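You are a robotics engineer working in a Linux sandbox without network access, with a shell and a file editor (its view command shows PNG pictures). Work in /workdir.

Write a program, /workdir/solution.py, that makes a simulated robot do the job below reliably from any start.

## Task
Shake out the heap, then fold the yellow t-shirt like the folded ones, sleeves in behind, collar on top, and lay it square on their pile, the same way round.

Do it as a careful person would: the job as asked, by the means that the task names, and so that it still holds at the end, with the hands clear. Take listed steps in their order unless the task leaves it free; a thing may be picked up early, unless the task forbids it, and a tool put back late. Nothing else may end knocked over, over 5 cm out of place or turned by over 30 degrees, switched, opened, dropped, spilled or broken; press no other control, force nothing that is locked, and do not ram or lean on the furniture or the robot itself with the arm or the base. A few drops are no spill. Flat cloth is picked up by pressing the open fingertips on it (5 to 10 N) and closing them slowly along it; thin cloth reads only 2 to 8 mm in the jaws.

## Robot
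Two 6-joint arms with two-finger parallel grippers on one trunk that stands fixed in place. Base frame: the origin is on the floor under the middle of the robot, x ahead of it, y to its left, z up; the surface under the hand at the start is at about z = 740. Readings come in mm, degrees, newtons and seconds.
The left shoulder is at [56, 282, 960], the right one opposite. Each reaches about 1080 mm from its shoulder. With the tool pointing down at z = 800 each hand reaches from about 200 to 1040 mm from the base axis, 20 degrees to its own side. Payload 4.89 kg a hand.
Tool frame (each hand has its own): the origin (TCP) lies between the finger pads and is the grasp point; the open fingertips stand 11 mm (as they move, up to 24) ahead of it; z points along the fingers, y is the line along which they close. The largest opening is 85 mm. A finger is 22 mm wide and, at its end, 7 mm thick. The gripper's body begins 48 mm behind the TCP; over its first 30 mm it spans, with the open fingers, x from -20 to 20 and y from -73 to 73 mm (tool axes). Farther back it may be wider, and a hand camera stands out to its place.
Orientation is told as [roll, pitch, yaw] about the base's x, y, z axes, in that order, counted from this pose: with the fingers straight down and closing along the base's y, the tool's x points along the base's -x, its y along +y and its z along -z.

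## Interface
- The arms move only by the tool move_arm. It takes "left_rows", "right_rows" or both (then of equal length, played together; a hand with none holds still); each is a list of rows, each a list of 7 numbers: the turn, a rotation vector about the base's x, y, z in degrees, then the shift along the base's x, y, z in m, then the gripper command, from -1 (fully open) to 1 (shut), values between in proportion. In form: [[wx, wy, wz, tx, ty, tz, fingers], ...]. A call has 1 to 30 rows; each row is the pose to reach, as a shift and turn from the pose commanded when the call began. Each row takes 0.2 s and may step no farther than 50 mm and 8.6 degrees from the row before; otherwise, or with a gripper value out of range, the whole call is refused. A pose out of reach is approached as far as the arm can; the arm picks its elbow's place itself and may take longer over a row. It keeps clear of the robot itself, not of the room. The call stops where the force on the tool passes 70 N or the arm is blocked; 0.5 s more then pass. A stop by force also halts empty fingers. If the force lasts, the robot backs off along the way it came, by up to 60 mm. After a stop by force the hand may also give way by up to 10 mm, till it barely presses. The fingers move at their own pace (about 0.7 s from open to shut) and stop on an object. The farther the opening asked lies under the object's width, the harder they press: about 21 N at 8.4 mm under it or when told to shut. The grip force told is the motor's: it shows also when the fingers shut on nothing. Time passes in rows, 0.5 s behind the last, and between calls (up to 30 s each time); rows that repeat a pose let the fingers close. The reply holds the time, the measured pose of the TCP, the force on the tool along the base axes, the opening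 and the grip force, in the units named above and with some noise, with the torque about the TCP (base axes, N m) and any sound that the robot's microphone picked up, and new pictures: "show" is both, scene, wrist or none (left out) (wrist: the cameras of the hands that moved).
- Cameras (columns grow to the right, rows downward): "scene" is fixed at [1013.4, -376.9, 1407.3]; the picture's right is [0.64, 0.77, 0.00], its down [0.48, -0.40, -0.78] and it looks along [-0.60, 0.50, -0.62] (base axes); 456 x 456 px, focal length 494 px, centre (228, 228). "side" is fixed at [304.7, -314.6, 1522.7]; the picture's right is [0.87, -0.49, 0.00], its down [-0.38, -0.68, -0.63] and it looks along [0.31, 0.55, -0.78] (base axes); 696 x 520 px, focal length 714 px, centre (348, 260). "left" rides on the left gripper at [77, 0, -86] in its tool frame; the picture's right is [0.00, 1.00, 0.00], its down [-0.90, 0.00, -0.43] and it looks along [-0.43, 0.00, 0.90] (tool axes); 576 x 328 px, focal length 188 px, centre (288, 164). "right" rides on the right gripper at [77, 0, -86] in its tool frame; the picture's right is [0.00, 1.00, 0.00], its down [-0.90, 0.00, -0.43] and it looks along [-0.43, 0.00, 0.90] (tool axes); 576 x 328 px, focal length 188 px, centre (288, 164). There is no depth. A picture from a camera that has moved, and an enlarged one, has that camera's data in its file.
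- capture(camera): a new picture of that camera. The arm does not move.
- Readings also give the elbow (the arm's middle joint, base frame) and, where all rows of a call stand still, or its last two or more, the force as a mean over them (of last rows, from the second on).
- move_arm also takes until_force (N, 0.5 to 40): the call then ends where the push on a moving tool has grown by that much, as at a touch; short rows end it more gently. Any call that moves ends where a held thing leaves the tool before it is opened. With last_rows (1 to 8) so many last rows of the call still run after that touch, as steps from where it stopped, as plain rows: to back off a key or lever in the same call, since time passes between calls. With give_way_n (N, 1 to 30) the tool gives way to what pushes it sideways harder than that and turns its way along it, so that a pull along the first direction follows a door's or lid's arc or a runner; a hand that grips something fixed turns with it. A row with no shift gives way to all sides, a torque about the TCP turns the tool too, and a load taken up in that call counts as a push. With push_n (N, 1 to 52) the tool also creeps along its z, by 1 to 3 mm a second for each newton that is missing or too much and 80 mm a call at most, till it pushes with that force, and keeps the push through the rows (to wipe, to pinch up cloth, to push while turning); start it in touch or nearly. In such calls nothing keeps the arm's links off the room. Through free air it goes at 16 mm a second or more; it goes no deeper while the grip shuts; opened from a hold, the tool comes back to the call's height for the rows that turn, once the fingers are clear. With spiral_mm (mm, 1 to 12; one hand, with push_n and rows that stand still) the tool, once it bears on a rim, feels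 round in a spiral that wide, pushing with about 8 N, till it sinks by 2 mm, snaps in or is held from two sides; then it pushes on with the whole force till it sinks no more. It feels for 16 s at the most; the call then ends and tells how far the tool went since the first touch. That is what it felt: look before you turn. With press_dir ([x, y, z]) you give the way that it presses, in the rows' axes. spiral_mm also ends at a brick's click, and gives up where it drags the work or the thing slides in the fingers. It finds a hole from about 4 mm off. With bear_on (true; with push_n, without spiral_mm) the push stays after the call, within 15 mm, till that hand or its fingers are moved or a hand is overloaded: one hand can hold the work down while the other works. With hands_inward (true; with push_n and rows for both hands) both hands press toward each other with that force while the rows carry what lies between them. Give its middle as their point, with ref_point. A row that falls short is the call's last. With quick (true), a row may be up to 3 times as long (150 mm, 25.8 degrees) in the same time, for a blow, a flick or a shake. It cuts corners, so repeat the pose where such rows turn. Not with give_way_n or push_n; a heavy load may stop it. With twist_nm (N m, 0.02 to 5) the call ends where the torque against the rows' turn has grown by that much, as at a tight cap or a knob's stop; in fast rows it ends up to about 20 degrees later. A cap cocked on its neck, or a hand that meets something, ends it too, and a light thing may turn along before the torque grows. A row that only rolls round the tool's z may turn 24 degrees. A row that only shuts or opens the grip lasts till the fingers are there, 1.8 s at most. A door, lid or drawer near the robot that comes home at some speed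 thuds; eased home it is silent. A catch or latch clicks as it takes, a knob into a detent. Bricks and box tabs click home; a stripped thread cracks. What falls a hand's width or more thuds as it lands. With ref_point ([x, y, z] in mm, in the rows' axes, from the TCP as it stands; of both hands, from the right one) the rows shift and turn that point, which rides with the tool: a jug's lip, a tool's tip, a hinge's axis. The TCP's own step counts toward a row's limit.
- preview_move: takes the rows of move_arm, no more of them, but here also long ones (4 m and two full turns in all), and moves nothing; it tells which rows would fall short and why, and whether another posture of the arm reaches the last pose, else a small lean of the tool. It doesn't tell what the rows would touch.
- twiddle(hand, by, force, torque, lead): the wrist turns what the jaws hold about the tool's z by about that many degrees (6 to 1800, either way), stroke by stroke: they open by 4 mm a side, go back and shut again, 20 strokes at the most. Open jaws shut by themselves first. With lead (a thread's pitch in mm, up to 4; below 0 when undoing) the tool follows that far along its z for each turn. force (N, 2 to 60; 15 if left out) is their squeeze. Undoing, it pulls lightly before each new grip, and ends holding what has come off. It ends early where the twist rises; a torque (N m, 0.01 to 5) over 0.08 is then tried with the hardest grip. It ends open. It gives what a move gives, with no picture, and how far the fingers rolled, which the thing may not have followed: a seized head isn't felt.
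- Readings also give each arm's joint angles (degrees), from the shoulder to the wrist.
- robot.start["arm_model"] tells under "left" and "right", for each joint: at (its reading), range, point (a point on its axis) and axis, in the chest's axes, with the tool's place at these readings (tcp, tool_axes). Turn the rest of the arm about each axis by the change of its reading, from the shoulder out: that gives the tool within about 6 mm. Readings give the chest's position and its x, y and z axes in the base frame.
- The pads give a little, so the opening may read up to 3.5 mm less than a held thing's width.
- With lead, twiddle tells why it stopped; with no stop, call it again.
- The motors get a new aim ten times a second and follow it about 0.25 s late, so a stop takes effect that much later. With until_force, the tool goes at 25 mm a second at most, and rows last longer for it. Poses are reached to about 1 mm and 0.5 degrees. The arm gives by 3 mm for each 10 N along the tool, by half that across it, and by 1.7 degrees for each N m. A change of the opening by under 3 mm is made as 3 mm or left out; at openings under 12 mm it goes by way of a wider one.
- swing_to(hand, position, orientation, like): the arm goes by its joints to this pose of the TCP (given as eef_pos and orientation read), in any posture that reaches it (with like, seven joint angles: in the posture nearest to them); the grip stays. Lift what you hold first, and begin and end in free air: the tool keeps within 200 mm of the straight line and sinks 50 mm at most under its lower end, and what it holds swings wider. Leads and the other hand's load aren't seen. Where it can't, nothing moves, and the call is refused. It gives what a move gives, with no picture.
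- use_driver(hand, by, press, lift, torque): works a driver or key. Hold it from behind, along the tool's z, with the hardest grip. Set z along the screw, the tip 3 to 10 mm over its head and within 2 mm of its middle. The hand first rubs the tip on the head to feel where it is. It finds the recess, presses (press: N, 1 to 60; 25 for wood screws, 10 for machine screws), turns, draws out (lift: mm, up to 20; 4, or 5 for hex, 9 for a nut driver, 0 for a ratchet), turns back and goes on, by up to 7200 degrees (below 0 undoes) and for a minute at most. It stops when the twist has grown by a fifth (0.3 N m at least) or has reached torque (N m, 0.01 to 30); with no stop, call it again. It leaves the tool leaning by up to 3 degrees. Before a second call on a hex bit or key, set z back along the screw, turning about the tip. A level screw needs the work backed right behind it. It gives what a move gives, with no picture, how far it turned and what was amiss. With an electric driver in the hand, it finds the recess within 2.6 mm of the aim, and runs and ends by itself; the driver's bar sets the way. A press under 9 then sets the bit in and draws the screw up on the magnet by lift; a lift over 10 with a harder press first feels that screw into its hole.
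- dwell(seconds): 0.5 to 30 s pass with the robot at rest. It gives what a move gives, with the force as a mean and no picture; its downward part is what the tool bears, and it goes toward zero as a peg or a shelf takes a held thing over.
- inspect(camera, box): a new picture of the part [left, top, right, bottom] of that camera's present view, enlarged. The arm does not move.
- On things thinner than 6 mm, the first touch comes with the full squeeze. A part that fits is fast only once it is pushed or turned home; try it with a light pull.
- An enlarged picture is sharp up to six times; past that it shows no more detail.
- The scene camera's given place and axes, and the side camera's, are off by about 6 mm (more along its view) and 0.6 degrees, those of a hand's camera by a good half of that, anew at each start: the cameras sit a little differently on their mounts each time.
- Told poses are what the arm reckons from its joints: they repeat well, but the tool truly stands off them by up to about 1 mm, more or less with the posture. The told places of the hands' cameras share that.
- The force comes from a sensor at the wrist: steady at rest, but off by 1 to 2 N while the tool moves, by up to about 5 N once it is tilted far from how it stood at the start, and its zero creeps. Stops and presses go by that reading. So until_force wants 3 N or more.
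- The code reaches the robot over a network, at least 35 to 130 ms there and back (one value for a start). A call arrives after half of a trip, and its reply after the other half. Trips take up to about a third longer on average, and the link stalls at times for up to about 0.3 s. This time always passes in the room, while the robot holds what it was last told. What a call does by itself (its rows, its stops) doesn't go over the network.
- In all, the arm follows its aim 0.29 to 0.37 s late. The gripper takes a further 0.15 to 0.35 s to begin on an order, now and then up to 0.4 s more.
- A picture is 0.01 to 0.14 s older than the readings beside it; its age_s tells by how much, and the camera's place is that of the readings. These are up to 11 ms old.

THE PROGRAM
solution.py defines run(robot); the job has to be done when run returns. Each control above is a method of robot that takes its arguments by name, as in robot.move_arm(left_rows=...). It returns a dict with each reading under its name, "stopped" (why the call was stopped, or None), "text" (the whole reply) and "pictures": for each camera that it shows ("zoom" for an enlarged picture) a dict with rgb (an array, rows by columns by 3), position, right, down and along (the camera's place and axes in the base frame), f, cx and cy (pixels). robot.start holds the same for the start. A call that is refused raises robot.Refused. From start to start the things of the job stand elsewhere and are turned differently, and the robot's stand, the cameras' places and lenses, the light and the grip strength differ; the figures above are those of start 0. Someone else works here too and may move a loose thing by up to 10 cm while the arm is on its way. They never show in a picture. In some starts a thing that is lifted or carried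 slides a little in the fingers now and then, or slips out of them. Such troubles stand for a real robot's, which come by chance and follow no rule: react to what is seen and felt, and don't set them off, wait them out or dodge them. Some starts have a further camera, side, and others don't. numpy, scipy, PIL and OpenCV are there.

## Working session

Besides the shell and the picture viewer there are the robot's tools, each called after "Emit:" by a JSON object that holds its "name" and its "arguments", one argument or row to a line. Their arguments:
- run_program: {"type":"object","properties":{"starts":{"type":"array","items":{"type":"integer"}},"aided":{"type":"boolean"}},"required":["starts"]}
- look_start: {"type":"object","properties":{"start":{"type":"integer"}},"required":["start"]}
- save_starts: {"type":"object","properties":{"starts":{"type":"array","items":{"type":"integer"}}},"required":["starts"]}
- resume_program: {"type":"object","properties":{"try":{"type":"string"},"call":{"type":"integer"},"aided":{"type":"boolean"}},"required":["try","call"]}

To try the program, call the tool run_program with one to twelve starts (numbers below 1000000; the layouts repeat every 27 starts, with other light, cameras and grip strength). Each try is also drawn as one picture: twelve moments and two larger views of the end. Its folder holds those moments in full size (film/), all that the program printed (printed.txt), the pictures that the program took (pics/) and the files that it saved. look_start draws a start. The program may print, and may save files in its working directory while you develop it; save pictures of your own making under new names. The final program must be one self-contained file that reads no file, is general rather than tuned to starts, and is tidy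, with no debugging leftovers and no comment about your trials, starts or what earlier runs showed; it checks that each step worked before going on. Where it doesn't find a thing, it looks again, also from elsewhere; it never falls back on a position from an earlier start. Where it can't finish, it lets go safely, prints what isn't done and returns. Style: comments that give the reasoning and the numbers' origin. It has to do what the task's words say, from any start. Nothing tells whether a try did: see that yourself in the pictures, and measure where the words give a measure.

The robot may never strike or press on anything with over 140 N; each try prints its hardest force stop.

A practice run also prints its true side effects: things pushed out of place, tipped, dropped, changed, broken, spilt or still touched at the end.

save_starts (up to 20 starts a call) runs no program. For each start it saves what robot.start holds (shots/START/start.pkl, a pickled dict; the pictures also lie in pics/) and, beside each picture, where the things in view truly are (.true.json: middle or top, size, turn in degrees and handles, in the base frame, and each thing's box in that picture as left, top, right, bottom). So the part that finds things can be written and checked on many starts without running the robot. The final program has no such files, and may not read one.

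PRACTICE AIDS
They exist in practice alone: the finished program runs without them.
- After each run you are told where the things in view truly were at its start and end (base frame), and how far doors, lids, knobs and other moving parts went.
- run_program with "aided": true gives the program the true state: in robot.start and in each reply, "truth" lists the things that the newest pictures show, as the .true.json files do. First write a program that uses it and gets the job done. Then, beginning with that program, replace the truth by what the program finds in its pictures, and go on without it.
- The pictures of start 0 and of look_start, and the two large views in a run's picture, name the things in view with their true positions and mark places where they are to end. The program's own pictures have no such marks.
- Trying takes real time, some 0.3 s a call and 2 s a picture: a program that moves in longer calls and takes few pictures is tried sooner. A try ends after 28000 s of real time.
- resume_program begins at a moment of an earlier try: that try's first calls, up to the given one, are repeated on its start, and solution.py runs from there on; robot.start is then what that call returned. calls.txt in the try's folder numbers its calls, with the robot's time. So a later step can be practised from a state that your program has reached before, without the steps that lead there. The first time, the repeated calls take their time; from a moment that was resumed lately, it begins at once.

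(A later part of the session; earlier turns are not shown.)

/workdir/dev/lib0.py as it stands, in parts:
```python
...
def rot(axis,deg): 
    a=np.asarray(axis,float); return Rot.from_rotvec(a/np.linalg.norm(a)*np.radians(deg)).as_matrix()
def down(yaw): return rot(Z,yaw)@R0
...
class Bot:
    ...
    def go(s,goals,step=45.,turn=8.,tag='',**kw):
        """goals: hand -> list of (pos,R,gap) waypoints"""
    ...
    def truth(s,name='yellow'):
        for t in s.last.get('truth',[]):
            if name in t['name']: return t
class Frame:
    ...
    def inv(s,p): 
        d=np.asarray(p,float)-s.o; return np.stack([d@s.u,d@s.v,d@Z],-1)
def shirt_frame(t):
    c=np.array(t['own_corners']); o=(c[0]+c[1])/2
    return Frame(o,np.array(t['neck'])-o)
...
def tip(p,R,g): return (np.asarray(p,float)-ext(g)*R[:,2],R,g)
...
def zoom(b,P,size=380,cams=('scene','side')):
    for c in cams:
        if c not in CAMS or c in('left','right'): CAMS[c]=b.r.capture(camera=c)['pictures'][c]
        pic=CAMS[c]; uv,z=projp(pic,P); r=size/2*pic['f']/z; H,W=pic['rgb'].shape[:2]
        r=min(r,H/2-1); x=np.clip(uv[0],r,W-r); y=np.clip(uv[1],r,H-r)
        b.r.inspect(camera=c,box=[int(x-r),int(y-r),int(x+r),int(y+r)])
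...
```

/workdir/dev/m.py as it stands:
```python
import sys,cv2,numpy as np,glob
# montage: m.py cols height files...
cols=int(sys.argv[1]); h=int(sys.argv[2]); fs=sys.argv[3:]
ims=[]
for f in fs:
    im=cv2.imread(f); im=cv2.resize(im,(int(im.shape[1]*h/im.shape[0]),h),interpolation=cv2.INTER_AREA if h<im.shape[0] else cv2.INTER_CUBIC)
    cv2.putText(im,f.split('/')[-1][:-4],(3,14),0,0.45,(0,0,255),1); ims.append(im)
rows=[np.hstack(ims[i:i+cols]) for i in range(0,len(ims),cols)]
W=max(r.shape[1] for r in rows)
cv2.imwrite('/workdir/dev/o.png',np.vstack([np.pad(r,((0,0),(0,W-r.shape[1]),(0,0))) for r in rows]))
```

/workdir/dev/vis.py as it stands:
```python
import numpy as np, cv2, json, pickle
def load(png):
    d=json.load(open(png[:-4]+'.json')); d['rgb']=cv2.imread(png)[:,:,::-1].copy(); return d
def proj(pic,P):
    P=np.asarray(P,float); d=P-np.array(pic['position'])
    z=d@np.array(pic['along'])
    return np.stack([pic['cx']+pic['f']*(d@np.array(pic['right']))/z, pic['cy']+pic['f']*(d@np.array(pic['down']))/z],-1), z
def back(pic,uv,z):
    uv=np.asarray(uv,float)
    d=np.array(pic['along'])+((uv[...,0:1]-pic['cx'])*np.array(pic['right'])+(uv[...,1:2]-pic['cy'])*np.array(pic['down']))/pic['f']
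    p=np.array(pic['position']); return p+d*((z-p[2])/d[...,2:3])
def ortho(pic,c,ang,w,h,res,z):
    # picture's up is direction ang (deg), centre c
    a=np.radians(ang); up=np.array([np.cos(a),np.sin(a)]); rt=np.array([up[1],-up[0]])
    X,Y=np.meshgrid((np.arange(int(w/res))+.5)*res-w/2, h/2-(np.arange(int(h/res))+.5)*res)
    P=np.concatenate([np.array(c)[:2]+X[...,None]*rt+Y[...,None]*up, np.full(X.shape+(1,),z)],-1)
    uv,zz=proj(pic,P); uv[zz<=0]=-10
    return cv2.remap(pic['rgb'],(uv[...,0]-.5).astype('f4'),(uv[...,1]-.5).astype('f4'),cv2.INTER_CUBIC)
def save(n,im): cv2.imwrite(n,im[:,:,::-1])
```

View /workdir/dev/o.png

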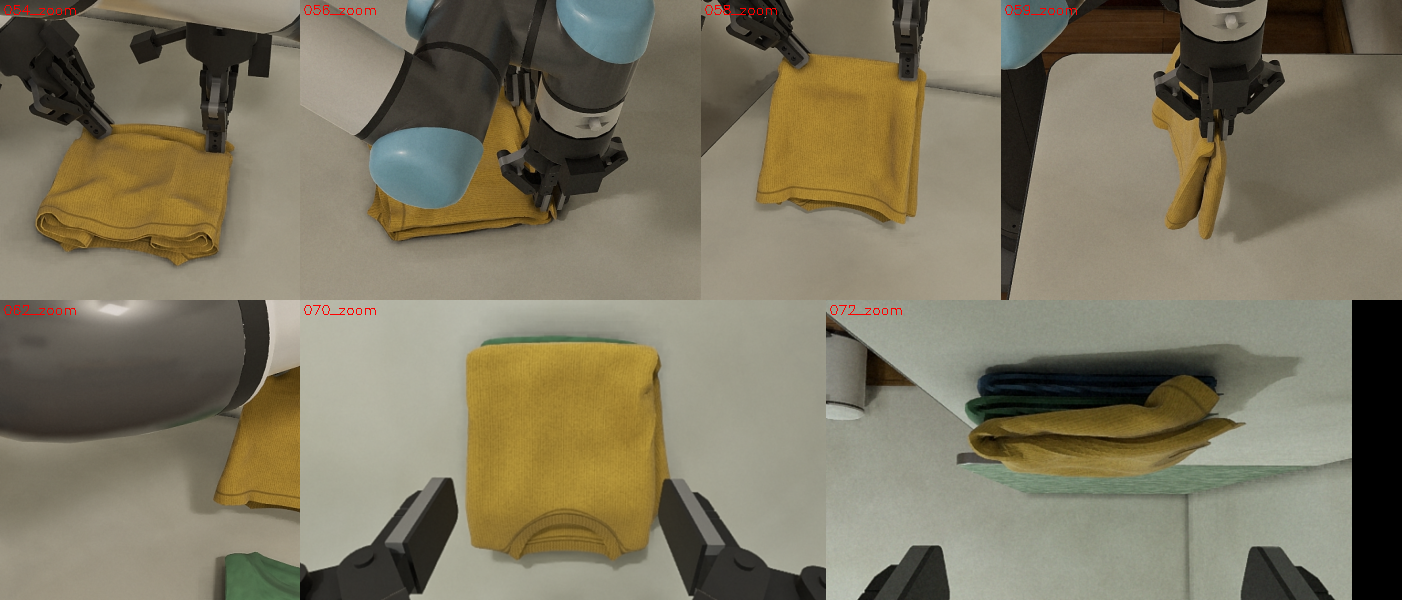

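```bash
cd /workdir; tail -12 runs/011_start7/calls.txt; cat > dev/e7.py <<'E'
def run(robot):
    b=Bot(robot)
    g=b.truth('green'); a=np.radians(g['yaw']+90); P=Frame(g['centre'],(np.cos(a),np.sin(a))); PZ=782
    R=down(P.yaw-90)
    for u0,du in ((-45,-85),(-35,85)):
        b.go({'right':[tip(P(u0,0,PZ+80),R,85),tip(P(u0,0,PZ+22),R,85)]},tag='above',step=49,turn=8.4)
        b.go({'right':[tip(P(u0,0,PZ-2),R,85)]},step=4,until_force=3.5,tag='touch')
        p=b.cmd['right'][0]
        if du<0:
            b.go({'right':[(p-40*P.u,None,None)]},step=8,tag='slide')
            b.go({'right':[(p-40*P.u+30*Z,None,None),(p+10*P.u+30*Z,None,None),(p+10*P.u+1*Z,None,None),(p-35*P.u,None,None)]},step=10,tag='slide')
        else: b.go({'right':[(p+du*P.u,None,None)]},step=8,tag='slide')
        b.go({'right':[(b.cmd['right'][0]+40*Z,None,None),(P(-20,-20,980),rot(P.u,-15)@down(P.yaw),85)]},tag='look',show='wrist',step=49,turn=8.4)
        zoom(b,P(-30,0,790),cams=('right','left'),size=300)
        for t in b.last['truth']: print(t)
E
cat dev/lib0.py dev/e7.py > solution.py
```

```text
44 76.7 s inspect
45 76.7 s inspect
46 80.9 s move_arm
47 80.9 s inspect
48 86.3 s move_arm
49 88.9 s move_arm
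50 91.4 s move_arm
51 95.0 s move_arm
52 95.0 s capture
53 95.1 s inspect
54 95.1 s capture
55 95.2 s inspect
```

Emit:
{"name": "resume_program", "arguments": {
  "try": "011_start7",
  "call": 51,
  "aided": true
}}

```text
start 7: the program ran to its end; ended at 120 s after 17 calls; force stops 0; side effects: none; picture: runs/012_start7/film.png
truly, at the start (base frame, mm): yellow t-shirt middle [627.0, -6.0, 742.0], its own corners (two of the hem, then the upper outer ends) [[588.0, -289.0, 742.0], [347.0, -59.0, 742.0], [524.0, 251.0, 743.0], [889.0, -98.0, 743.0]], the middle of its top edge [767.0, 140.0, 742.0], 100% lying open; folded green t-shirt middle [777.0, -338.0, 771.0], turned -44.0 degrees; folded blue t-shirt middle [791.0, -336.0, 750.0], turned -47.0 degrees
truly, at the end (base frame, mm): yellow t-shirt middle [785.0, -347.0, 788.0], its own corners (two of the hem, then the upper outer ends) [[802.0, -222.0, 750.0], [894.0, -327.0, 793.0], [794.0, -289.0, 791.0], [848.0, -363.0, 792.0]], the middle of its top edge [863.0, -256.0, 778.0], 29% lying open; folded green t-shirt middle [808.0, -369.0, 771.0], turned -45.0 degrees; folded blue t-shirt middle [818.0, -364.0, 750.0], turned -47.0 degrees
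k stop=None
      left [560.6, -129.9, 880.4] [-0.1, -60.1, -44.0] F [-2.8, 1.6, -3.1] gap 84.8 0.1
      right [749.0, -339.6, 979.2] [0.2, 14.9, 45.2] F [-0.9, 0.3, -0.2] gap 85.2 0.1
{'name': 'yellow t-shirt', 'centre': [743.0, -305.0, 786.0], 'corners': [[767.0, -167.0, 749.0], [625.0, -327.0, 755.0], [742.0, -421.0, 813.0], [877.0, -289.0, 805.0]], 'top_z': 835.0, 'own_corners': [[769.0, -198.0, 747.0], [850.0, -283.0, 789.0], [750.0, -246.0, 790.0], [806.0, -321.0, 793.0]], 'lies_open': 0.27, 'neck': [811.0, -211.0, 772.0]}
{'name': 'folded green t-shirt', 'centre': [777.0, -338.0, 771.0], 'size': [189.0, 229.0, 21.0], 'yaw': -45.0, 'tilt': 0, 'foot_top_z': [761.0, 782.0]}
{'name': 'folded blue t-shirt', 'centre': [790.0, -337.0, 750.0], 'size': [189.0, 229.0, 21.0], 'yaw': -47.0, 'tilt': 0, 'foot_top_z': [738.0, 762.0]}
[    64r  112.1s] above stop=None
      left [560.5, -129.8, 880.5] [-0.1, -60.1, -44.0] F [-2.7, 1.1, -3.5] gap 84.8 0.0
      right [751.9, -314.5, 813.5] [0.0, 0.1, -44.5] F [0.7, -0.8, 0.5] gap 85.2 0.0
[    74r  113.8s] touch stop=stopped in row 6 (right hand): the force on the tool changed by as much as was asked; the commanded pose now lies on the row's line, as far along as the tool got
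      left [560.5, -129.8, 880.5] [-0.1, -60.1, -44.0] F [-3.0, 1.1, -3.2] gap 84.8 0.1
      right [752.6, -314.6, 802.0] [0.1, 0.0, -45.0] F [0.3, -0.5, 2.0] gap 85.2 0.0
      >> ["stopped in row 6 (right hand): the force on the tool changed by as much as was asked; the commanded pose now lies on the row's line, as far along as the tool got"]
[   100r  116.6s] slide stop=None
      left [560.5, -129.8, 880.5] [-0.1, -60.1, -44.0] F [-3.0, 1.0, -2.9] gap 84.8 0.1
      right [811.9, -374.1, 801.4] [0.0, 0.1, -45.0] F [-2.3, 1.3, 2.4] gap 85.2 0.1
[   110r  119.7s] look stop=None
      left [560.6, -129.8, 880.4] [-0.1, -60.1, -44.0] F [-3.2, 1.4, -2.9] gap 84.8 0.1
      right [748.4, -339.4, 978.8] [0.1, 14.8, 45.4] F [0.1, 0.6, -1.0] gap 85.2 0.1
{'name': 'yellow t-shirt', 'centre': [785.0, -347.0, 788.0], 'corners': [[803.0, -207.0, 766.0], [656.0, -354.0, 781.0], [779.0, -474.0, 802.0], [926.0, -340.0, 796.0]], 'top_z': 820.0, 'own_corners': [[802.0, -222.0, 750.0], [894.0, -327.0, 793.0], [794.0, -289.0, 791.0], [848.0, -363.0, 792.0]], 'lies_open': 0.29, 'neck': [863.0, -256.0, 778.0]}
{'name': 'folded green t-shirt', 'centre': [808.0, -369.0, 771.0], 'size': [189.0, 229.0, 21.0], 'yaw': -45.0, 'tilt': 0, 'foot_top_z': [761.0, 782.0]}
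```

```bash
cd /workdir; d=$(ls -d runs/* | tail -1); grep -v "^      left" $d/printed.txt | cut -c1-420; python3 dev/m.py 2 260 $(ls $d/pics/*zoom*.png)
```

```text
[     4r   98.3s] above stop=None
      right [744.8, -306.7, 813.8] [-0.3, 0.3, -45.3] F [0.2, -0.4, 1.3] gap 85.2 0.1
[    14r  100.0s] touch stop=stopped in row 6 (right hand): the force on the tool changed by as much as was asked; the commanded pose now lies on the row's line, as far along as the tool got
      right [745.0, -306.7, 801.4] [-0.2, 0.3, -45.3] F [-0.3, -0.7, 2.6] gap 85.2 0.9
      >> ["stopped in row 6 (right hand): the force on the tool changed by as much as was asked; the commanded pose now lies on the row's line, as far along as the tool got"]
[    26r  101.7s] slide stop=None
      right [716.5, -279.0, 801.1] [-0.3, 0.2, -45.2] F [1.3, -1.4, 1.9] gap 85.2 0.2
[    46r  105.6s] slide stop=None
      right [720.3, -282.9, 801.1] [-0.1, 0.2, -45.3] F [1.3, -1.4, 2.1] gap 85.2 0.2
[    57r  108.6s] look stop=None
      right [749.0, -339.6, 979.2] [0.2, 14.9, 45.2] F [-0.9, 0.3, -0.2] gap 85.2 0.1
{'name': 'yellow t-shirt', 'centre': [743.0, -305.0, 786.0], 'corners': [[767.0, -167.0, 749.0], [625.0, -327.0, 755.0], [742.0, -421.0, 813.0], [877.0, -289.0, 805.0]], 'top_z': 835.0, 'own_corners': [[769.0, -198.0, 747.0], [850.0, -283.0, 789.0], [750.0, -246.0, 790.0], [806.0, -321.0, 793.0]], 'lies_open': 0.27, 'neck': [811.0, -211.0, 772.0]}
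{'name': 'folded green t-shirt', 'centre': [777.0, -338.0, 771.0], 'size': [189.0, 229.0, 21.0], 'yaw': -45.0, 'tilt': 0, 'foot_top_z': [761.0, 782.0]}
{'name': 'folded blue t-shirt', 'centre': [790.0, -337.0, 750.0], 'size': [189.0, 229.0, 21.0], 'yaw': -47.0, 'tilt': 0, 'foot_top_z': [738.0, 762.0]}
[    64r  112.1s] above stop=None
      right [751.9, -314.5, 813.5] [0.0, 0.1, -44.5] F [0.7, -0.8, 0.5] gap 85.2 0.0
[    74r  113.8s] touch stop=stopped in row 6 (right hand): the force on the tool changed by as much as was asked; the commanded pose now lies on the row's line, as far along as the tool got
      right [752.6, -314.6, 802.0] [0.1, 0.0, -45.0] F [0.3, -0.5, 2.0] gap 85.2 0.0
      >> ["stopped in row 6 (right hand): the force on the tool changed by as much as was asked; the commanded pose now lies on the row's line, as far along as the tool got"]
[   100r  116.6s] slide stop=None
      right [811.9, -374.1, 801.4] [0.0, 0.1, -45.0] F [-2.3, 1.3, 2.4] gap 85.2 0.1
[   110r  119.7s] look stop=None
      right [748.4, -339.4, 978.8] [0.1, 14.8, 45.4] F [0.1, 0.6, -1.0] gap 85.2 0.1
{'name': 'yellow t-shirt', 'centre': [785.0, -347.0, 788.0], 'corners': [[803.0, -207.0, 766.0], [656.0, -354.0, 781.0], [779.0, -474.0, 802.0], [926.0, -340.0, 796.0]], 'top_z': 820.0, 'own_corners': [[802.0, -222.0, 750.0], [894.0, -327.0, 793.0], [794.0, -289.0, 791.0], [848.0, -363.0, 792.0]], 'lies_open': 0.29, 'neck': [863.0, -256.0, 778.0]}
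{'name': 'folded green t-shirt', 'centre': [808.0, -369.0, 771.0], 'size': [189.0, 229.0, 21.0], 'yaw': -45.0, 'tilt': 0, 'foot_top_z': [761.0, 782.0]}
```

View /workdir/dev/o.png

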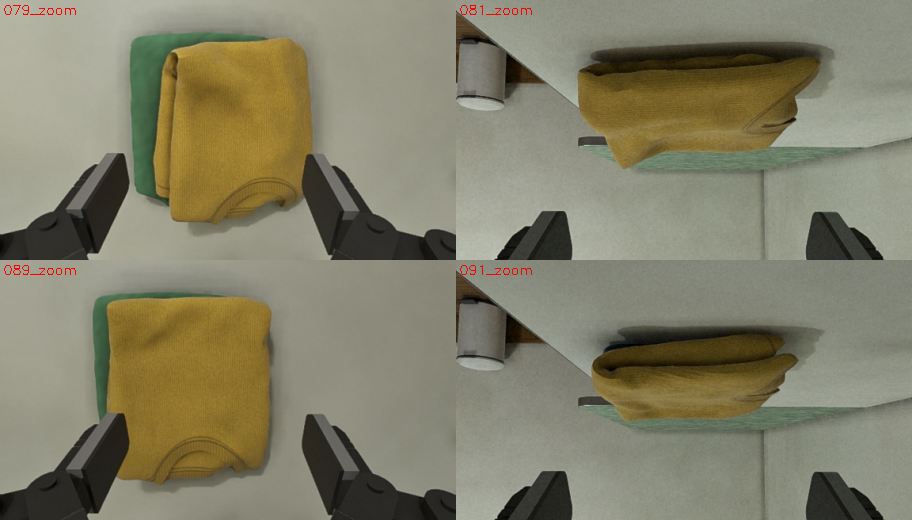

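```bash
cd /workdir; cat > dev/col.py <<'E'
import sys; sys.path.insert(0,'dev')
from vis import *
from lib0 import shirt_frame, Frame
np.set_printoptions(precision=2,suppress=True,linewidth=200)
S={k:[] for k in ('yellow','green','table','floor','mat')}
for s in range(27):
    d=pickle.load(open(f'shots/{s}/start.pkl','rb'))
    th={}
    for c in ('left','right','scene','side'):
        for t in json.load(open(f'shots/{s}/pics/000_{c}.true.json'))['things']: th[t['name']]=t
    F=shirt_frame(th['yellow t-shirt']); g=th['folded green t-shirt']; a=np.radians(g['yaw']+90); P=Frame(g['centre'],(np.cos(a),np.sin(a)))
    print(s,g['centre'],g['yaw'],round(np.hypot(g['centre'][0]-60,g['centre'][1]-420)),F.inv(g['centre']).round(),round(F.yaw),F.o.round(), P.inv(th['folded blue t-shirt']['centre']).round())
    for c in ('left','right'):
        p=d['pictures'][c]; im=cv2.GaussianBlur(p['rgb'],(0,0),1).astype(float)
        def samp(pts):
            uv,z=proj(p,np.array(pts)); ok=(uv[:,0]>1)&(uv[:,0]<574)&(uv[:,1]>1)&(uv[:,1]<195)
            return im[uv[ok,1].astype(int),uv[ok,0].astype(int)]
        rg=np.random.default_rng(0)
        S['yellow'].append(samp([F(rg.uniform(-150,150),rg.uniform(15,390),742) for _ in range(300)]))
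        S['green'].append(samp([P(rg.uniform(-80,80),rg.uniform(-100,80),782) for _ in range(300)]))
        S['table'].append(samp([F(rg.choice([-1,1])*rg.uniform(185,215),rg.uniform(15,220),740) for _ in range(300)]))
        S['floor'].append(samp([F(rg.uniform(0,400),rg.uniform(-400,-130),740) for _ in range(300)]))
for k,v in S.items():
    if not v: continue
    x=np.concatenate(v); hsv=cv2.cvtColor((x[None]/255).astype('f4'),cv2.COLOR_RGB2HSV)[0]
    print(k,len(x)); print(np.percentile(hsv,[0.2,1,5,50,95,99,99.8],axis=0).T)
E
python3 dev/col.py
```

```text
0 [764.0, -405.0, 771.0] -34.0 1085 [383. 117. 771.] 44 [ 413. -212.    0.] [  2.  13. 750.]
1 [789.0, -350.0, 771.0] -32.0 1060 [382. 123. 771.] 42 [ 441. -150.    0.] [  2.  13. 750.]
2 [793.0, -417.0, 771.0] -30.0 1113 [412.  61. 771.] 52 [ 431. -212.    0.] [  2.  13. 750.]
3 [796.0, -370.0, 771.0] -42.0 1080 [390.  70. 771.] 44 [ 476. -136.    0.] [  6.  12. 750.]
4 [807.0, -448.0, 771.0] -44.0 1145 [372.  84. 771.] 46 [ 482. -247.    0.] [  7.  10. 750.]
5 [876.0, -352.0, 771.0] -45.0 1123 [428. 108. 771.] 50 [ 480. -156.    0.] [  8.  11. 750.]
6 [893.0, -380.0, 771.0] -38.0 1155 [416. 157. 771.] 44 [ 490. -192.    0.] [  3.  14. 750.]
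7 [777.0, -338.0, 771.0] -44.0 1043 [337.  95. 771.] 46 [ 468. -174.    0.] [  9.  11. 750.]
8 [898.0, -391.0, 771.0] -49.0 1166 [428. 152. 771.] 45 [ 488. -194.    0.] [ 12.  11. 750.]
9 [850.0, -467.0, 771.0] -51.0 1188 [407. 180. 771.] 41 [ 447. -278.    0.] [ 14.  11. 750.]
10 [831.0, -405.0, 771.0] -33.0 1129 [437.  67. 771.] 49 [ 458. -167.    0.] [  2.  13. 750.]
11 [797.0, -353.0, 771.0] -42.0 1068 [363. 117. 771.] 46 [ 454. -186.    0.] [  6.  12. 750.]
12 [882.0, -359.0, 771.0] -59.0 1132 [381. 156. 771.] 44 [ 505. -194.    0.] [ 10.  10. 750.]
13 [837.0, -404.0, 771.0] -48.0 1133 [442.  43. 771.] 50 [ 472. -150.    0.] [ 12.  10. 750.]
14 [798.0, -428.0, 771.0] -25.0 1124 [385.  69. 771.] 50 [ 458. -236.    0.] [  6.  11. 750.]
15 [856.0, -486.0, 771.0] -36.0 1206 [424.  95. 771.] 44 [ 492. -248.    0.] [  1.  13. 750.]
16 [880.0, -489.0, 771.0] -46.0 1224 [454. 140. 771.] 41 [ 476. -240.    0.] [ 10.  11. 750.]
17 [844.0, -445.0, 771.0] -44.0 1167 [419.  86. 771.] 44 [ 492. -202.    0.] [  8.  10. 750.]
18 [876.0, -505.0, 771.0] -35.0 1233 [459. 160. 771.] 42 [ 448. -273.    0.] [  2.  14. 750.]
19 [786.0, -419.0, 771.0] -56.0 1110 [440. 109. 771.] 38 [ 426. -142.    0.] [ 12.  10. 750.]
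20 [843.0, -354.0, 771.0] -42.0 1101 [443. 103. 771.] 44 [ 460. -110.    0.] [  6.  12. 750.]
21 [767.0, -416.0, 771.0] -52.0 1095 [401. 126. 771.] 46 [ 390. -230.    0.] [ 14.  10. 750.]
22 [823.0, -303.0, 771.0] -44.0 1051 [355. 104. 771.] 49 [ 488. -146.    0.] [  8.  10. 750.]Traceback (most recent call last):
  File "/workdir/dev/col.py", line 11, in <module>
    F=shirt_frame(th['yellow t-shirt']); g=th['folded green t-shirt']; a=np.radians(g['yaw']+90); P=Frame(g['centre'],(np.cos(a),np.sin(a)))
                                           ~~^^^^^^^^^^^^^^^^^^^^^^^^
KeyError: 'folded green t-shirt'
```

```bash
cd /workdir; ls; ls dev; cat dev/lib0.py
```

```text
dev
pics
runs
shots
solution.py
start0
a.png
b.png
col.py
e1.py
e2.py
e3.py
e4.py
e5.py
e6.py
e7.py
lib0.py
m.py
o.png
og.py
sheet.py
sheet0.png
sheet1.png
sheet2.png
sheet23.png
sheet3.png
vis.py
import numpy as np, time, cv2
from scipy.spatial.transform import Rotation as Rot, Slerp
R0=np.diag([-1.,1.,-1.])
Z=np.array([0,0,1.])
def rot(axis,deg): 
    a=np.asarray(axis,float); return Rot.from_rotvec(a/np.linalg.norm(a)*np.radians(deg)).as_matrix()
def down(yaw): return rot(Z,yaw)@R0
def gcmd(gap): return float(np.clip(1-2*gap/85.,-1,1))
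class Bot:
    def __init__(s,robot):
        s.r=robot; s.last=robot.start; s.t0=time.time(); s.n=0
        s.cmd={h:s.meas(h) for h in ('left','right')}
        s.gap={h:(85. if s.last[h+'_finger_gap']>80 else (0. if s.last[h+'_finger_force']>5 else s.last[h+'_finger_gap'])) for h in ('left','right')}
    def meas(s,h):
        return np.array(s.last[h+'_eef_pos'],float), Rot.from_euler('xyz',s.last[h+'_orientation'],degrees=True).as_matrix()@R0
    def log(s,tag):
        L=s.last
        print(f"[{time.time()-s.t0:6.0f}r {L['time_s']:6.1f}s] {tag} stop={L['stopped']}")
        for h in ('left','right'):
            print('     ',h,L[h+'_eef_pos'],L[h+'_orientation'],'F',L[h+'_ft_force'],'gap',L[h+'_finger_gap'],L[h+'_finger_force'])
    def play(s,paths,tag='',resync=False,**kw):
        n=max(len(p) for p in paths.values())
        paths={h:list(p)+[p[-1]]*(n-len(p)) for h,p in paths.items()}
        for i in range(0,n,30):
            args={}
            for h,p in paths.items():
                p0,Q0=s.cmd[h]
                args[h+'_rows']=[[*map(float,Rot.from_matrix(R@Q0.T).as_rotvec(degrees=True)),*map(float,(q-p0)/1000),gcmd(g)] for q,R,g in p[i:i+30]]
            s.last=s.r.move_arm(**args,**kw)
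            for h,p in paths.items():
                q,R,g=p[i:i+30][-1]; s.gap[h]=g
                m=s.meas(h)
                if s.last['stopped'] or resync or np.linalg.norm(m[0]-q)>6: s.cmd[h]=m
                else: s.cmd[h]=(q,R)
            if s.last['stopped']: break
        s.log(tag)
        extra=[l for l in s.last['text'].split('\n') if not l.startswith(('left_','right_','chest','time_s'))]
        extra=[l for l in extra if 'joints allow' not in l]
        if extra: print('      >>',extra)
        return s.last
    def go(s,goals,step=45.,turn=8.,tag='',**kw):
        """goals: hand -> list of (pos,R,gap) waypoints"""
        paths={h:[] for h in goals}; cur={h:(*s.cmd[h],s.gap[h]) for h in goals}
        for k in range(max(len(g) for g in goals.values())):
            nxt={h:g[min(k,len(g)-1)] for h,g in goals.items()}
            nxt={h:tuple(cur[h][j] if w[j] is None else w[j] for j in range(3)) for h,w in nxt.items()}
            n=1
            for h in goals:
                n=max(n,np.linalg.norm(nxt[h][0]-cur[h][0])/step,np.degrees(Rot.from_matrix(nxt[h][1]@cur[h][1].T).magnitude())/turn)
            n=int(np.ceil(n))
            for h in goals:
                rv=Rot.from_matrix(nxt[h][1]@cur[h][1].T).as_rotvec()
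                for i in range(1,n+1):
                    t=i/n
                    paths[h].append((cur[h][0]+(np.asarray(nxt[h][0],float)-cur[h][0])*t,Rot.from_rotvec(rv*t).as_matrix()@cur[h][1],cur[h][2]+(nxt[h][2]-cur[h][2])*t))
            cur=nxt
        return s.play(paths,tag,**kw)
    def snap(s,*cams):
        for c in cams: s.r.capture(camera=c)
    def truth(s,name='yellow'):
        for t in s.last.get('truth',[]):
            if name in t['name']: return t
class Frame:
    def __init__(s,o,v):
        s.o=np.array([o[0],o[1],0.]); s.v=np.array([v[0],v[1],0.]); s.v/=np.linalg.norm(s.v); s.u=np.cross(s.v,Z)
        s.yaw=np.degrees(np.arctan2(s.v[1],s.v[0]))
    def __call__(s,u,v,z): return s.o+u*s.u+v*s.v+z*Z
    def inv(s,p): 
        d=np.asarray(p,float)-s.o; return np.stack([d@s.u,d@s.v,d@Z],-1)
def shirt_frame(t):
    c=np.array(t['own_corners']); o=(c[0]+c[1])/2
    return Frame(o,np.array(t['neck'])-o)
def ext(g): return 24.-56.9+np.sqrt(57.15**2-(g/2-5)**2)
def tip(p,R,g): return (np.asarray(p,float)-ext(g)*R[:,2],R,g)
TZ=740.
def pinch(b,spots,g=40,dz=1.5,n=6,z0=None,tag='pinch',keep=1.):
    """spots: hand -> (still finger's inner face xyz, unit dir to the other finger, R)"""
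    def pose(h,gap,z):
        p,d,R=spots[h]; q=p+d*(gap/2*keep+(1-keep)*g/2); return tip(q+z*Z,R,gap)
    b.go({h:[pose(h,g,60),pose(h,g,12)] for h in spots},tag='above')
    paths={h:[pose(h,g,z) for z in (6,2,dz,dz)]+[pose(h,x,dz) for x in np.linspace(g,0,n+1)[1:]]+[pose(h,0,dz)]*2 for h in spots}
    return b.play(paths,tag=tag)
BASE={'left':np.array([60.,420,960]),'right':np.array([60.,-420,960])}
def arm(h,p,R):
    """distance shoulder to wrist 1, and more"""
    W=np.asarray(p)-242*R[:,2]; d=W-BASE[h]; off=134. if h=='right' else -134.
    r=np.hypot(d[0],d[1])
    if r<140: return 0,None
    q1=np.arctan2(d[1],d[0])-np.arcsin(off/r)
    a=np.array([np.cos(q1),np.sin(q1),0]); l=np.cross(Z,a)
    ax5=np.cross(R[:,2],l); s5=np.linalg.norm(ax5); ax5/=s5
    W1=d-100*ax5
    return np.hypot(W1@a,W1[2]),dict(q1=np.degrees(q1),s5=s5,W=W,W1=W1+BASE[h])
def projp(pic,P):
    d=np.asarray(P,float)-np.array(pic['position']); z=d@np.array(pic['along'])
    return np.array([pic['cx']+pic['f']*(d@np.array(pic['right']))/z, pic['cy']+pic['f']*(d@np.array(pic['down']))/z]),z
CAMS={}
def zoom(b,P,size=380,cams=('scene','side')):
    for c in cams:
        if c not in CAMS or c in('left','right'): CAMS[c]=b.r.capture(camera=c)['pictures'][c]
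        pic=CAMS[c]; uv,z=projp(pic,P); r=size/2*pic['f']/z; H,W=pic['rgb'].shape[:2]
        r=min(r,H/2-1); x=np.clip(uv[0],r,W-r); y=np.clip(uv[1],r,H-r)
        b.r.inspect(camera=c,box=[int(x-r),int(y-r),int(x+r),int(y+r)])
def ik(h,p,R):
    d,i=arm(h,p,R)
    q1=np.radians(i['q1']); a=np.array([np.cos(q1),np.sin(q1),0]); l=np.cross(Z,a)
    ax5=np.cross(R[:,2],l); ax5/=np.linalg.norm(ax5)
    q7=np.degrees(np.arctan2(-np.cross(ax5,-R[:,0])@R[:,2],ax5@-R[:,0]))
    q6=np.degrees(np.arccos(np.clip(R[:,2]@l,-1,1)))
    return round(d),round(i['q1']),round(q6),round(q7)
def corner(p,R,g):
    """pose with the finger's lowest tip corner at p"""
    lean=np.clip(R[2,0]/0.15,-1,1)
    return tip(np.asarray(p)+11*lean*R[:,0],R,g)
```

```bash
cd /workdir; for f in e2 e3 e5 e6; do echo "#### $f"; cat dev/$f.py; done; cat dev/vis.py dev/m.py dev/og.py dev/col.py
```

```text
#### e2
def look(b,F,tag=''):
    R=rot(F.u,-15)@down(F.yaw)
    b.go({'right':[(F(120,200,1000),R,85)],'left':[(F(-160,330,1000),R,85)]},tag='look'+tag,show='both',step=49)
    b.snap('side')
    t=b.truth(); print(t); print(F.inv(t['own_corners']).round(),F.inv(t['neck']).round())
def side(b,F,s,shift=0):
    R=down(F.yaw); U=92
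    m={'right':(136,25),'left':(218,328)}
    pinch(b,{h:(F(s*u,v,TZ),s*F.u,R) for h,(u,v) in m.items()})
    paths={h:[] for h in m}
    if shift:
        b.go({h:[tip(F(s*u,v,TZ+8),R,0),tip(F(s*u-shift,v,TZ+8),R,0)] for h,(u,v) in m.items()},step=25,tag='shift')
        F=Frame(F(-shift,0,0),F.v)
    for h,(u,v) in m.items():
        d=u-U; end=2*U-u+4
        for t in np.linspace(0,1,15)[1:]:
            a=np.pi*t
            uu=(u+end)/2+(u-end)/2*np.cos(a); z=TZ+3+0.72*d*np.sin(a)+12*t
            paths[h].append(tip(F(s*uu,v,z),rot(F.v,-s*40*t)@R,0))
    b.play(paths,tag='fold',show='both')
    b.snap('side')
    b.play({h:[(*b.cmd[h],22)]*3 for h in m},tag='open')
    b.go({h:[(b.cmd[h][0]-40*b.cmd[h][1][:,2],None,None),(b.cmd[h][0]-40*b.cmd[h][1][:,2]+60*Z,None,None)] for h in m},step=20,tag='away')
    return F
def run(robot):
    b=Bot(robot); F=shirt_frame(b.truth()); print(F.o,F.yaw)
    shift=0
    while np.linalg.norm(F(240-shift,328,0)[:2]-[60,420])>905: shift+=5
    print('shift',shift)
    F=side(b,F,-1,shift)
    look(b,F)
    F=side(b,F,1)
    look(b,F)
#### e3
def look(b,F,tag=''):
    b.go({'right':[(F(100,250,960),down(F.yaw+90),85)],'left':[(F(-150,300,960),down(F.yaw-90),85)]},tag='look'+tag,show='both',step=49)
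    b.snap('side')
    t=b.truth(); print(t); print(F.inv(t['own_corners']).round(),F.inv(t['neck']).round())
def hem(b,F,V=221):
    Rs={'left':down(F.yaw-90),'right':down(F.yaw+90)}
    m={'left':-66,'right':66}; v0=24
    b.go({h:[tip(F(u*1.5,v0,TZ+150),Rs[h],40)] for h,u in m.items()},tag='turn',step=49,turn=8.4)
    pinch(b,{h:(F(u,v0,TZ+1),-F.v,Rs[h]) for h,u in m.items()})
    paths={h:[] for h in m}
    end=2*V-v0-22; d=V-v0
    for h,u in m.items():
        for t in np.linspace(0,1,23)[1:]:
            a=np.pi*t
            vv=(v0+end)/2+(v0-end)/2*np.cos(a); z=TZ+3+0.62*d*np.sin(a)+22*t
            paths[h].append(tip(F(u,vv,z),rot(F.u,-8*t)@Rs[h],0))
        print(h,max(arm(h,p,R)[0] for p,R,g in paths[h]))
    b.play(paths,tag='fold',show='both')
    b.snap('side')
    b.play({h:[(*b.cmd[h],24)]*3 for h in m},tag='open',show='wrist')
    b.go({h:[(b.cmd[h][0]+30*F.v+2*Z,Rs[h],None),(b.cmd[h][0]+40*F.v+50*Z,None,None)] for h in m},step=10,tag='away',show='wrist')
def run(robot):
    b=Bot(robot); t=b.truth(); c=np.array(t['corners']); 
    o=np.array([425.5,-137.5]); F=Frame(o,np.array(t['neck'])[:2]-o); print(F.yaw)
    hem(b,F)
    look(b,F)
#### e5
def run(robot):
    b=Bot(robot)
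    F=Frame((579.5,27.5),(np.cos(np.radians(45.5)),np.sin(np.radians(45.5))))
    R=down(F.yaw)
    b.go({'left':[(F(-300,100,930),rot(F.v,-30)@down(F.yaw-90),85)],'right':[tip(F(0,102,860),R,85),tip(F(0,102,762),R,85)]},tag='park')
    b.go({'right':[tip(F(0,102,740),R,85)]},step=4,until_force=4,tag='touch')
    p=b.cmd['right'][0]
    zoom(b,F(0,100,760),cams=('left','scene'),size=300)
    path=[(p-60*t*F.v+30*t*F.u,down(F.yaw-180*t),85) for t in np.linspace(0,1,23)[1:]]
    b.play({'right':path[:11]},tag='twist')
    zoom(b,F(0,70,760),cams=('left','scene'),size=300)
    b.play({'right':path[11:]},tag='twist')
    b.go({'right':[(path[-1][0]+40*Z,None,None),(F(30,-10,960),rot(F.u,15)@down(F.yaw-180),85)]},tag='up',show='wrist')
    zoom(b,F(30,40,760),cams=('right','left','scene'),size=300)
    print(b.last['truth'])
#### e6
def run(robot):
    b=Bot(robot)
    G=Frame((692.5,119),(np.cos(np.radians(52.7)),np.sin(np.radians(52.7))))
    g=b.truth('green'); a=np.radians(g['yaw']+90); P=Frame(g['centre'],(np.cos(a),np.sin(a))); PZ=782
    US={'left':-66,'right':68}; PHI=42
    def pose(h,F,v,z,beta,gap,dv=0):
        R=down(F.yaw-90)
        off=np.zeros(3)
        if h=='left':
            R=rot(F.v,-PHI)@R; off=-11*R[:,0]
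        B=rot(F.u,beta); R=B@R
        return tip(F(US[h],v,z)+B@off+dv*(B@F.v),R,gap)
    H=('left','right'); g0=55; v0=-28
    b.go({h:[pose(h,G,v0,900,0,g0,g0/2),pose(h,G,v0,TZ+35,0,g0,g0/2)] for h in H},tag='above',step=49,turn=8.4)
    paths={h:[pose(h,G,v0,TZ+z,0,g0,g0/2) for z in (22,12,7,6,6)]+[pose(h,G,v0,TZ+6,0,x,x/2) for x in np.linspace(g0,0,9)[1:]]+[pose(h,G,v0,TZ+6,0,0,0)]*2 for h in H}
    b.play(paths,tag='pinch',show='wrist')
    zoom(b,G(0,-60,760),cams=('scene','side'),size=330)
    L=190
    paths={h:[pose(h,G,v0-L*0.8*(1-np.cos(a)),TZ+6+(L+45)*np.sin(a),0,0) for a in np.linspace(0,np.pi/2,12)[1:]] for h in H}
    b.play(paths,tag='lift'); zoom(b,G(0,-180,870),cams=('scene','side'))
    b.go({h:[pose(h,P,170,1000,15,0)] for h in H},step=30,tag='carry')
    zoom(b,P(0,170,900),cams=('scene',))
    way=[(160,PZ+190,20),(60,PZ+135,30),(-40,PZ+60,45),(-85,PZ+12,58)]
    for h in H: print([ik(h,*pose(h,P,*w,0)[:2]) for w in way])
    b.go({h:[pose(h,P,*w,0) for w in way] for h in H},tag='lay',step=20,show='wrist')
    b.play({h:[(*b.cmd[h],24)]*3 for h in H},tag='open')
    b.go({h:[(b.cmd[h][0]-45*P.v+5*Z,None,None),(b.cmd[h][0]-60*P.v+60*Z,None,None)] for h in H},step=12,tag='away')
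    b.go({'right':[(P(0,-20,980),rot(P.u,-15)@down(P.yaw),85)],'left':[(P(-300,0,880),rot(P.v,-60)@down(P.yaw-90),85)]},tag='look',show='wrist')
    zoom(b,P(0,0,790),cams=('right','left'),size=300)
    print(b.last['truth'])
import numpy as np, cv2, json, pickle
def load(png):
    d=json.load(open(png[:-4]+'.json')); d['rgb']=cv2.imread(png)[:,:,::-1].copy(); return d
def proj(pic,P):
    P=np.asarray(P,float); d=P-np.array(pic['position'])
    z=d@np.array(pic['along'])
    return np.stack([pic['cx']+pic['f']*(d@np.array(pic['right']))/z, pic['cy']+pic['f']*(d@np.array(pic['down']))/z],-1), z
def back(pic,uv,z):
    uv=np.asarray(uv,float)
    d=np.array(pic['along'])+((uv[...,0:1]-pic['cx'])*np.array(pic['right'])+(uv[...,1:2]-pic['cy'])*np.array(pic['down']))/pic['f']
    p=np.array(pic['position']); return p+d*((z-p[2])/d[...,2:3])
def ortho(pic,c,ang,w,h,res,z):
    # picture's up is direction ang (deg), centre c
    a=np.radians(ang); up=np.array([np.cos(a),np.sin(a)]); rt=np.array([up[1],-up[0]])
    X,Y=np.meshgrid((np.arange(int(w/res))+.5)*res-w/2, h/2-(np.arange(int(h/res))+.5)*res)
    P=np.concatenate([np.array(c)[:2]+X[...,None]*rt+Y[...,None]*up, np.full(X.shape+(1,),z)],-1)
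    uv,zz=proj(pic,P); uv[zz<=0]=-10
    return cv2.remap(pic['rgb'],(uv[...,0]-.5).astype('f4'),(uv[...,1]-.5).astype('f4'),cv2.INTER_CUBIC)
def save(n,im): cv2.imwrite(n,im[:,:,::-1])
import sys,cv2,numpy as np,glob
# montage: m.py cols height files...
cols=int(sys.argv[1]); h=int(sys.argv[2]); fs=sys.argv[3:]
ims=[]
for f in fs:
    im=cv2.imread(f); im=cv2.resize(im,(int(im.shape[1]*h/im.shape[0]),h),interpolation=cv2.INTER_AREA if h<im.shape[0] else cv2.INTER_CUBIC)
    cv2.putText(im,f.split('/')[-1][:-4],(3,14),0,0.45,(0,0,255),1); ims.append(im)
rows=[np.hstack(ims[i:i+cols]) for i in range(0,len(ims),cols)]
W=max(r.shape[1] for r in rows)
cv2.imwrite('/workdir/dev/o.png',np.vstack([np.pad(r,((0,0),(0,W-r.shape[1]),(0,0))) for r in rows]))
import sys; sys.path.insert(0,'/workdir/dev')
from vis import *
# og.py cx cy yaw z w h res files...
cx,cy,yaw,z,w,h,res=map(float,sys.argv[1:8])
ims=[]
for f in sys.argv[8:]:
    im=ortho(load(f),(cx,cy),yaw,w,h,res,z)
    for u in range(-600,601,50):
        x=int((w/2+u)/res); y=int((h/2-u)/res)
        cv2.line(im,(x,0),(x,8),(0,0,255),1); cv2.putText(im,str(u),(x+2,18),0,.35,(0,0,255))
        cv2.line(im,(0,y),(8,y),(0,0,255),1); cv2.putText(im,str(u),(9,y+3),0,.35,(0,0,255))
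        for v in range(-600,601,50):
            cv2.circle(im,(x,int((h/2-v)/res)),1,(0,0,255),-1)
    ims.append(im)
save('/workdir/dev/o.png',np.hstack(ims))
import sys; sys.path.insert(0,'dev')
from vis import *
from lib0 import shirt_frame, Frame
np.set_printoptions(precision=2,suppress=True,linewidth=200)
S={k:[] for k in ('yellow','green','table','floor','mat')}
for s in range(27):
    d=pickle.load(open(f'shots/{s}/start.pkl','rb'))
    th={}
    for c in ('left','right','scene','side'):
        for t in json.load(open(f'shots/{s}/pics/000_{c}.true.json'))['things']: th[t['name']]=t
    F=shirt_frame(th['yellow t-shirt']); g=th['folded green t-shirt']; a=np.radians(g['yaw']+90); P=Frame(g['centre'],(np.cos(a),np.sin(a)))
    print(s,g['centre'],g['yaw'],round(np.hypot(g['centre'][0]-60,g['centre'][1]-420)),F.inv(g['centre']).round(),round(F.yaw),F.o.round(), P.inv(th['folded blue t-shirt']['centre']).round())
    for c in ('left','right'):
        p=d['pictures'][c]; im=cv2.GaussianBlur(p['rgb'],(0,0),1).astype(float)
        def samp(pts):
            uv,z=proj(p,np.array(pts)); ok=(uv[:,0]>1)&(uv[:,0]<574)&(uv[:,1]>1)&(uv[:,1]<195)
            return im[uv[ok,1].astype(int),uv[ok,0].astype(int)]
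        rg=np.random.default_rng(0)
        S['yellow'].append(samp([F(rg.uniform(-150,150),rg.uniform(15,390),742) for _ in range(300)]))
        S['green'].append(samp([P(rg.uniform(-80,80),rg.uniform(-100,80),782) for _ in range(300)]))
        S['table'].append(samp([F(rg.choice([-1,1])*rg.uniform(185,215),rg.uniform(15,220),740) for _ in range(300)]))
        S['floor'].append(samp([F(rg.uniform(0,400),rg.uniform(-400,-130),740) for _ in range(300)]))
for k,v in S.items():
    if not v: continue
    x=np.concatenate(v); hsv=cv2.cvtColor((x[None]/255).astype('f4'),cv2.COLOR_RGB2HSV)[0]
    print(k,len(x)); print(np.percentile(hsv,[0.2,1,5,50,95,99,99.8],axis=0).T)
```

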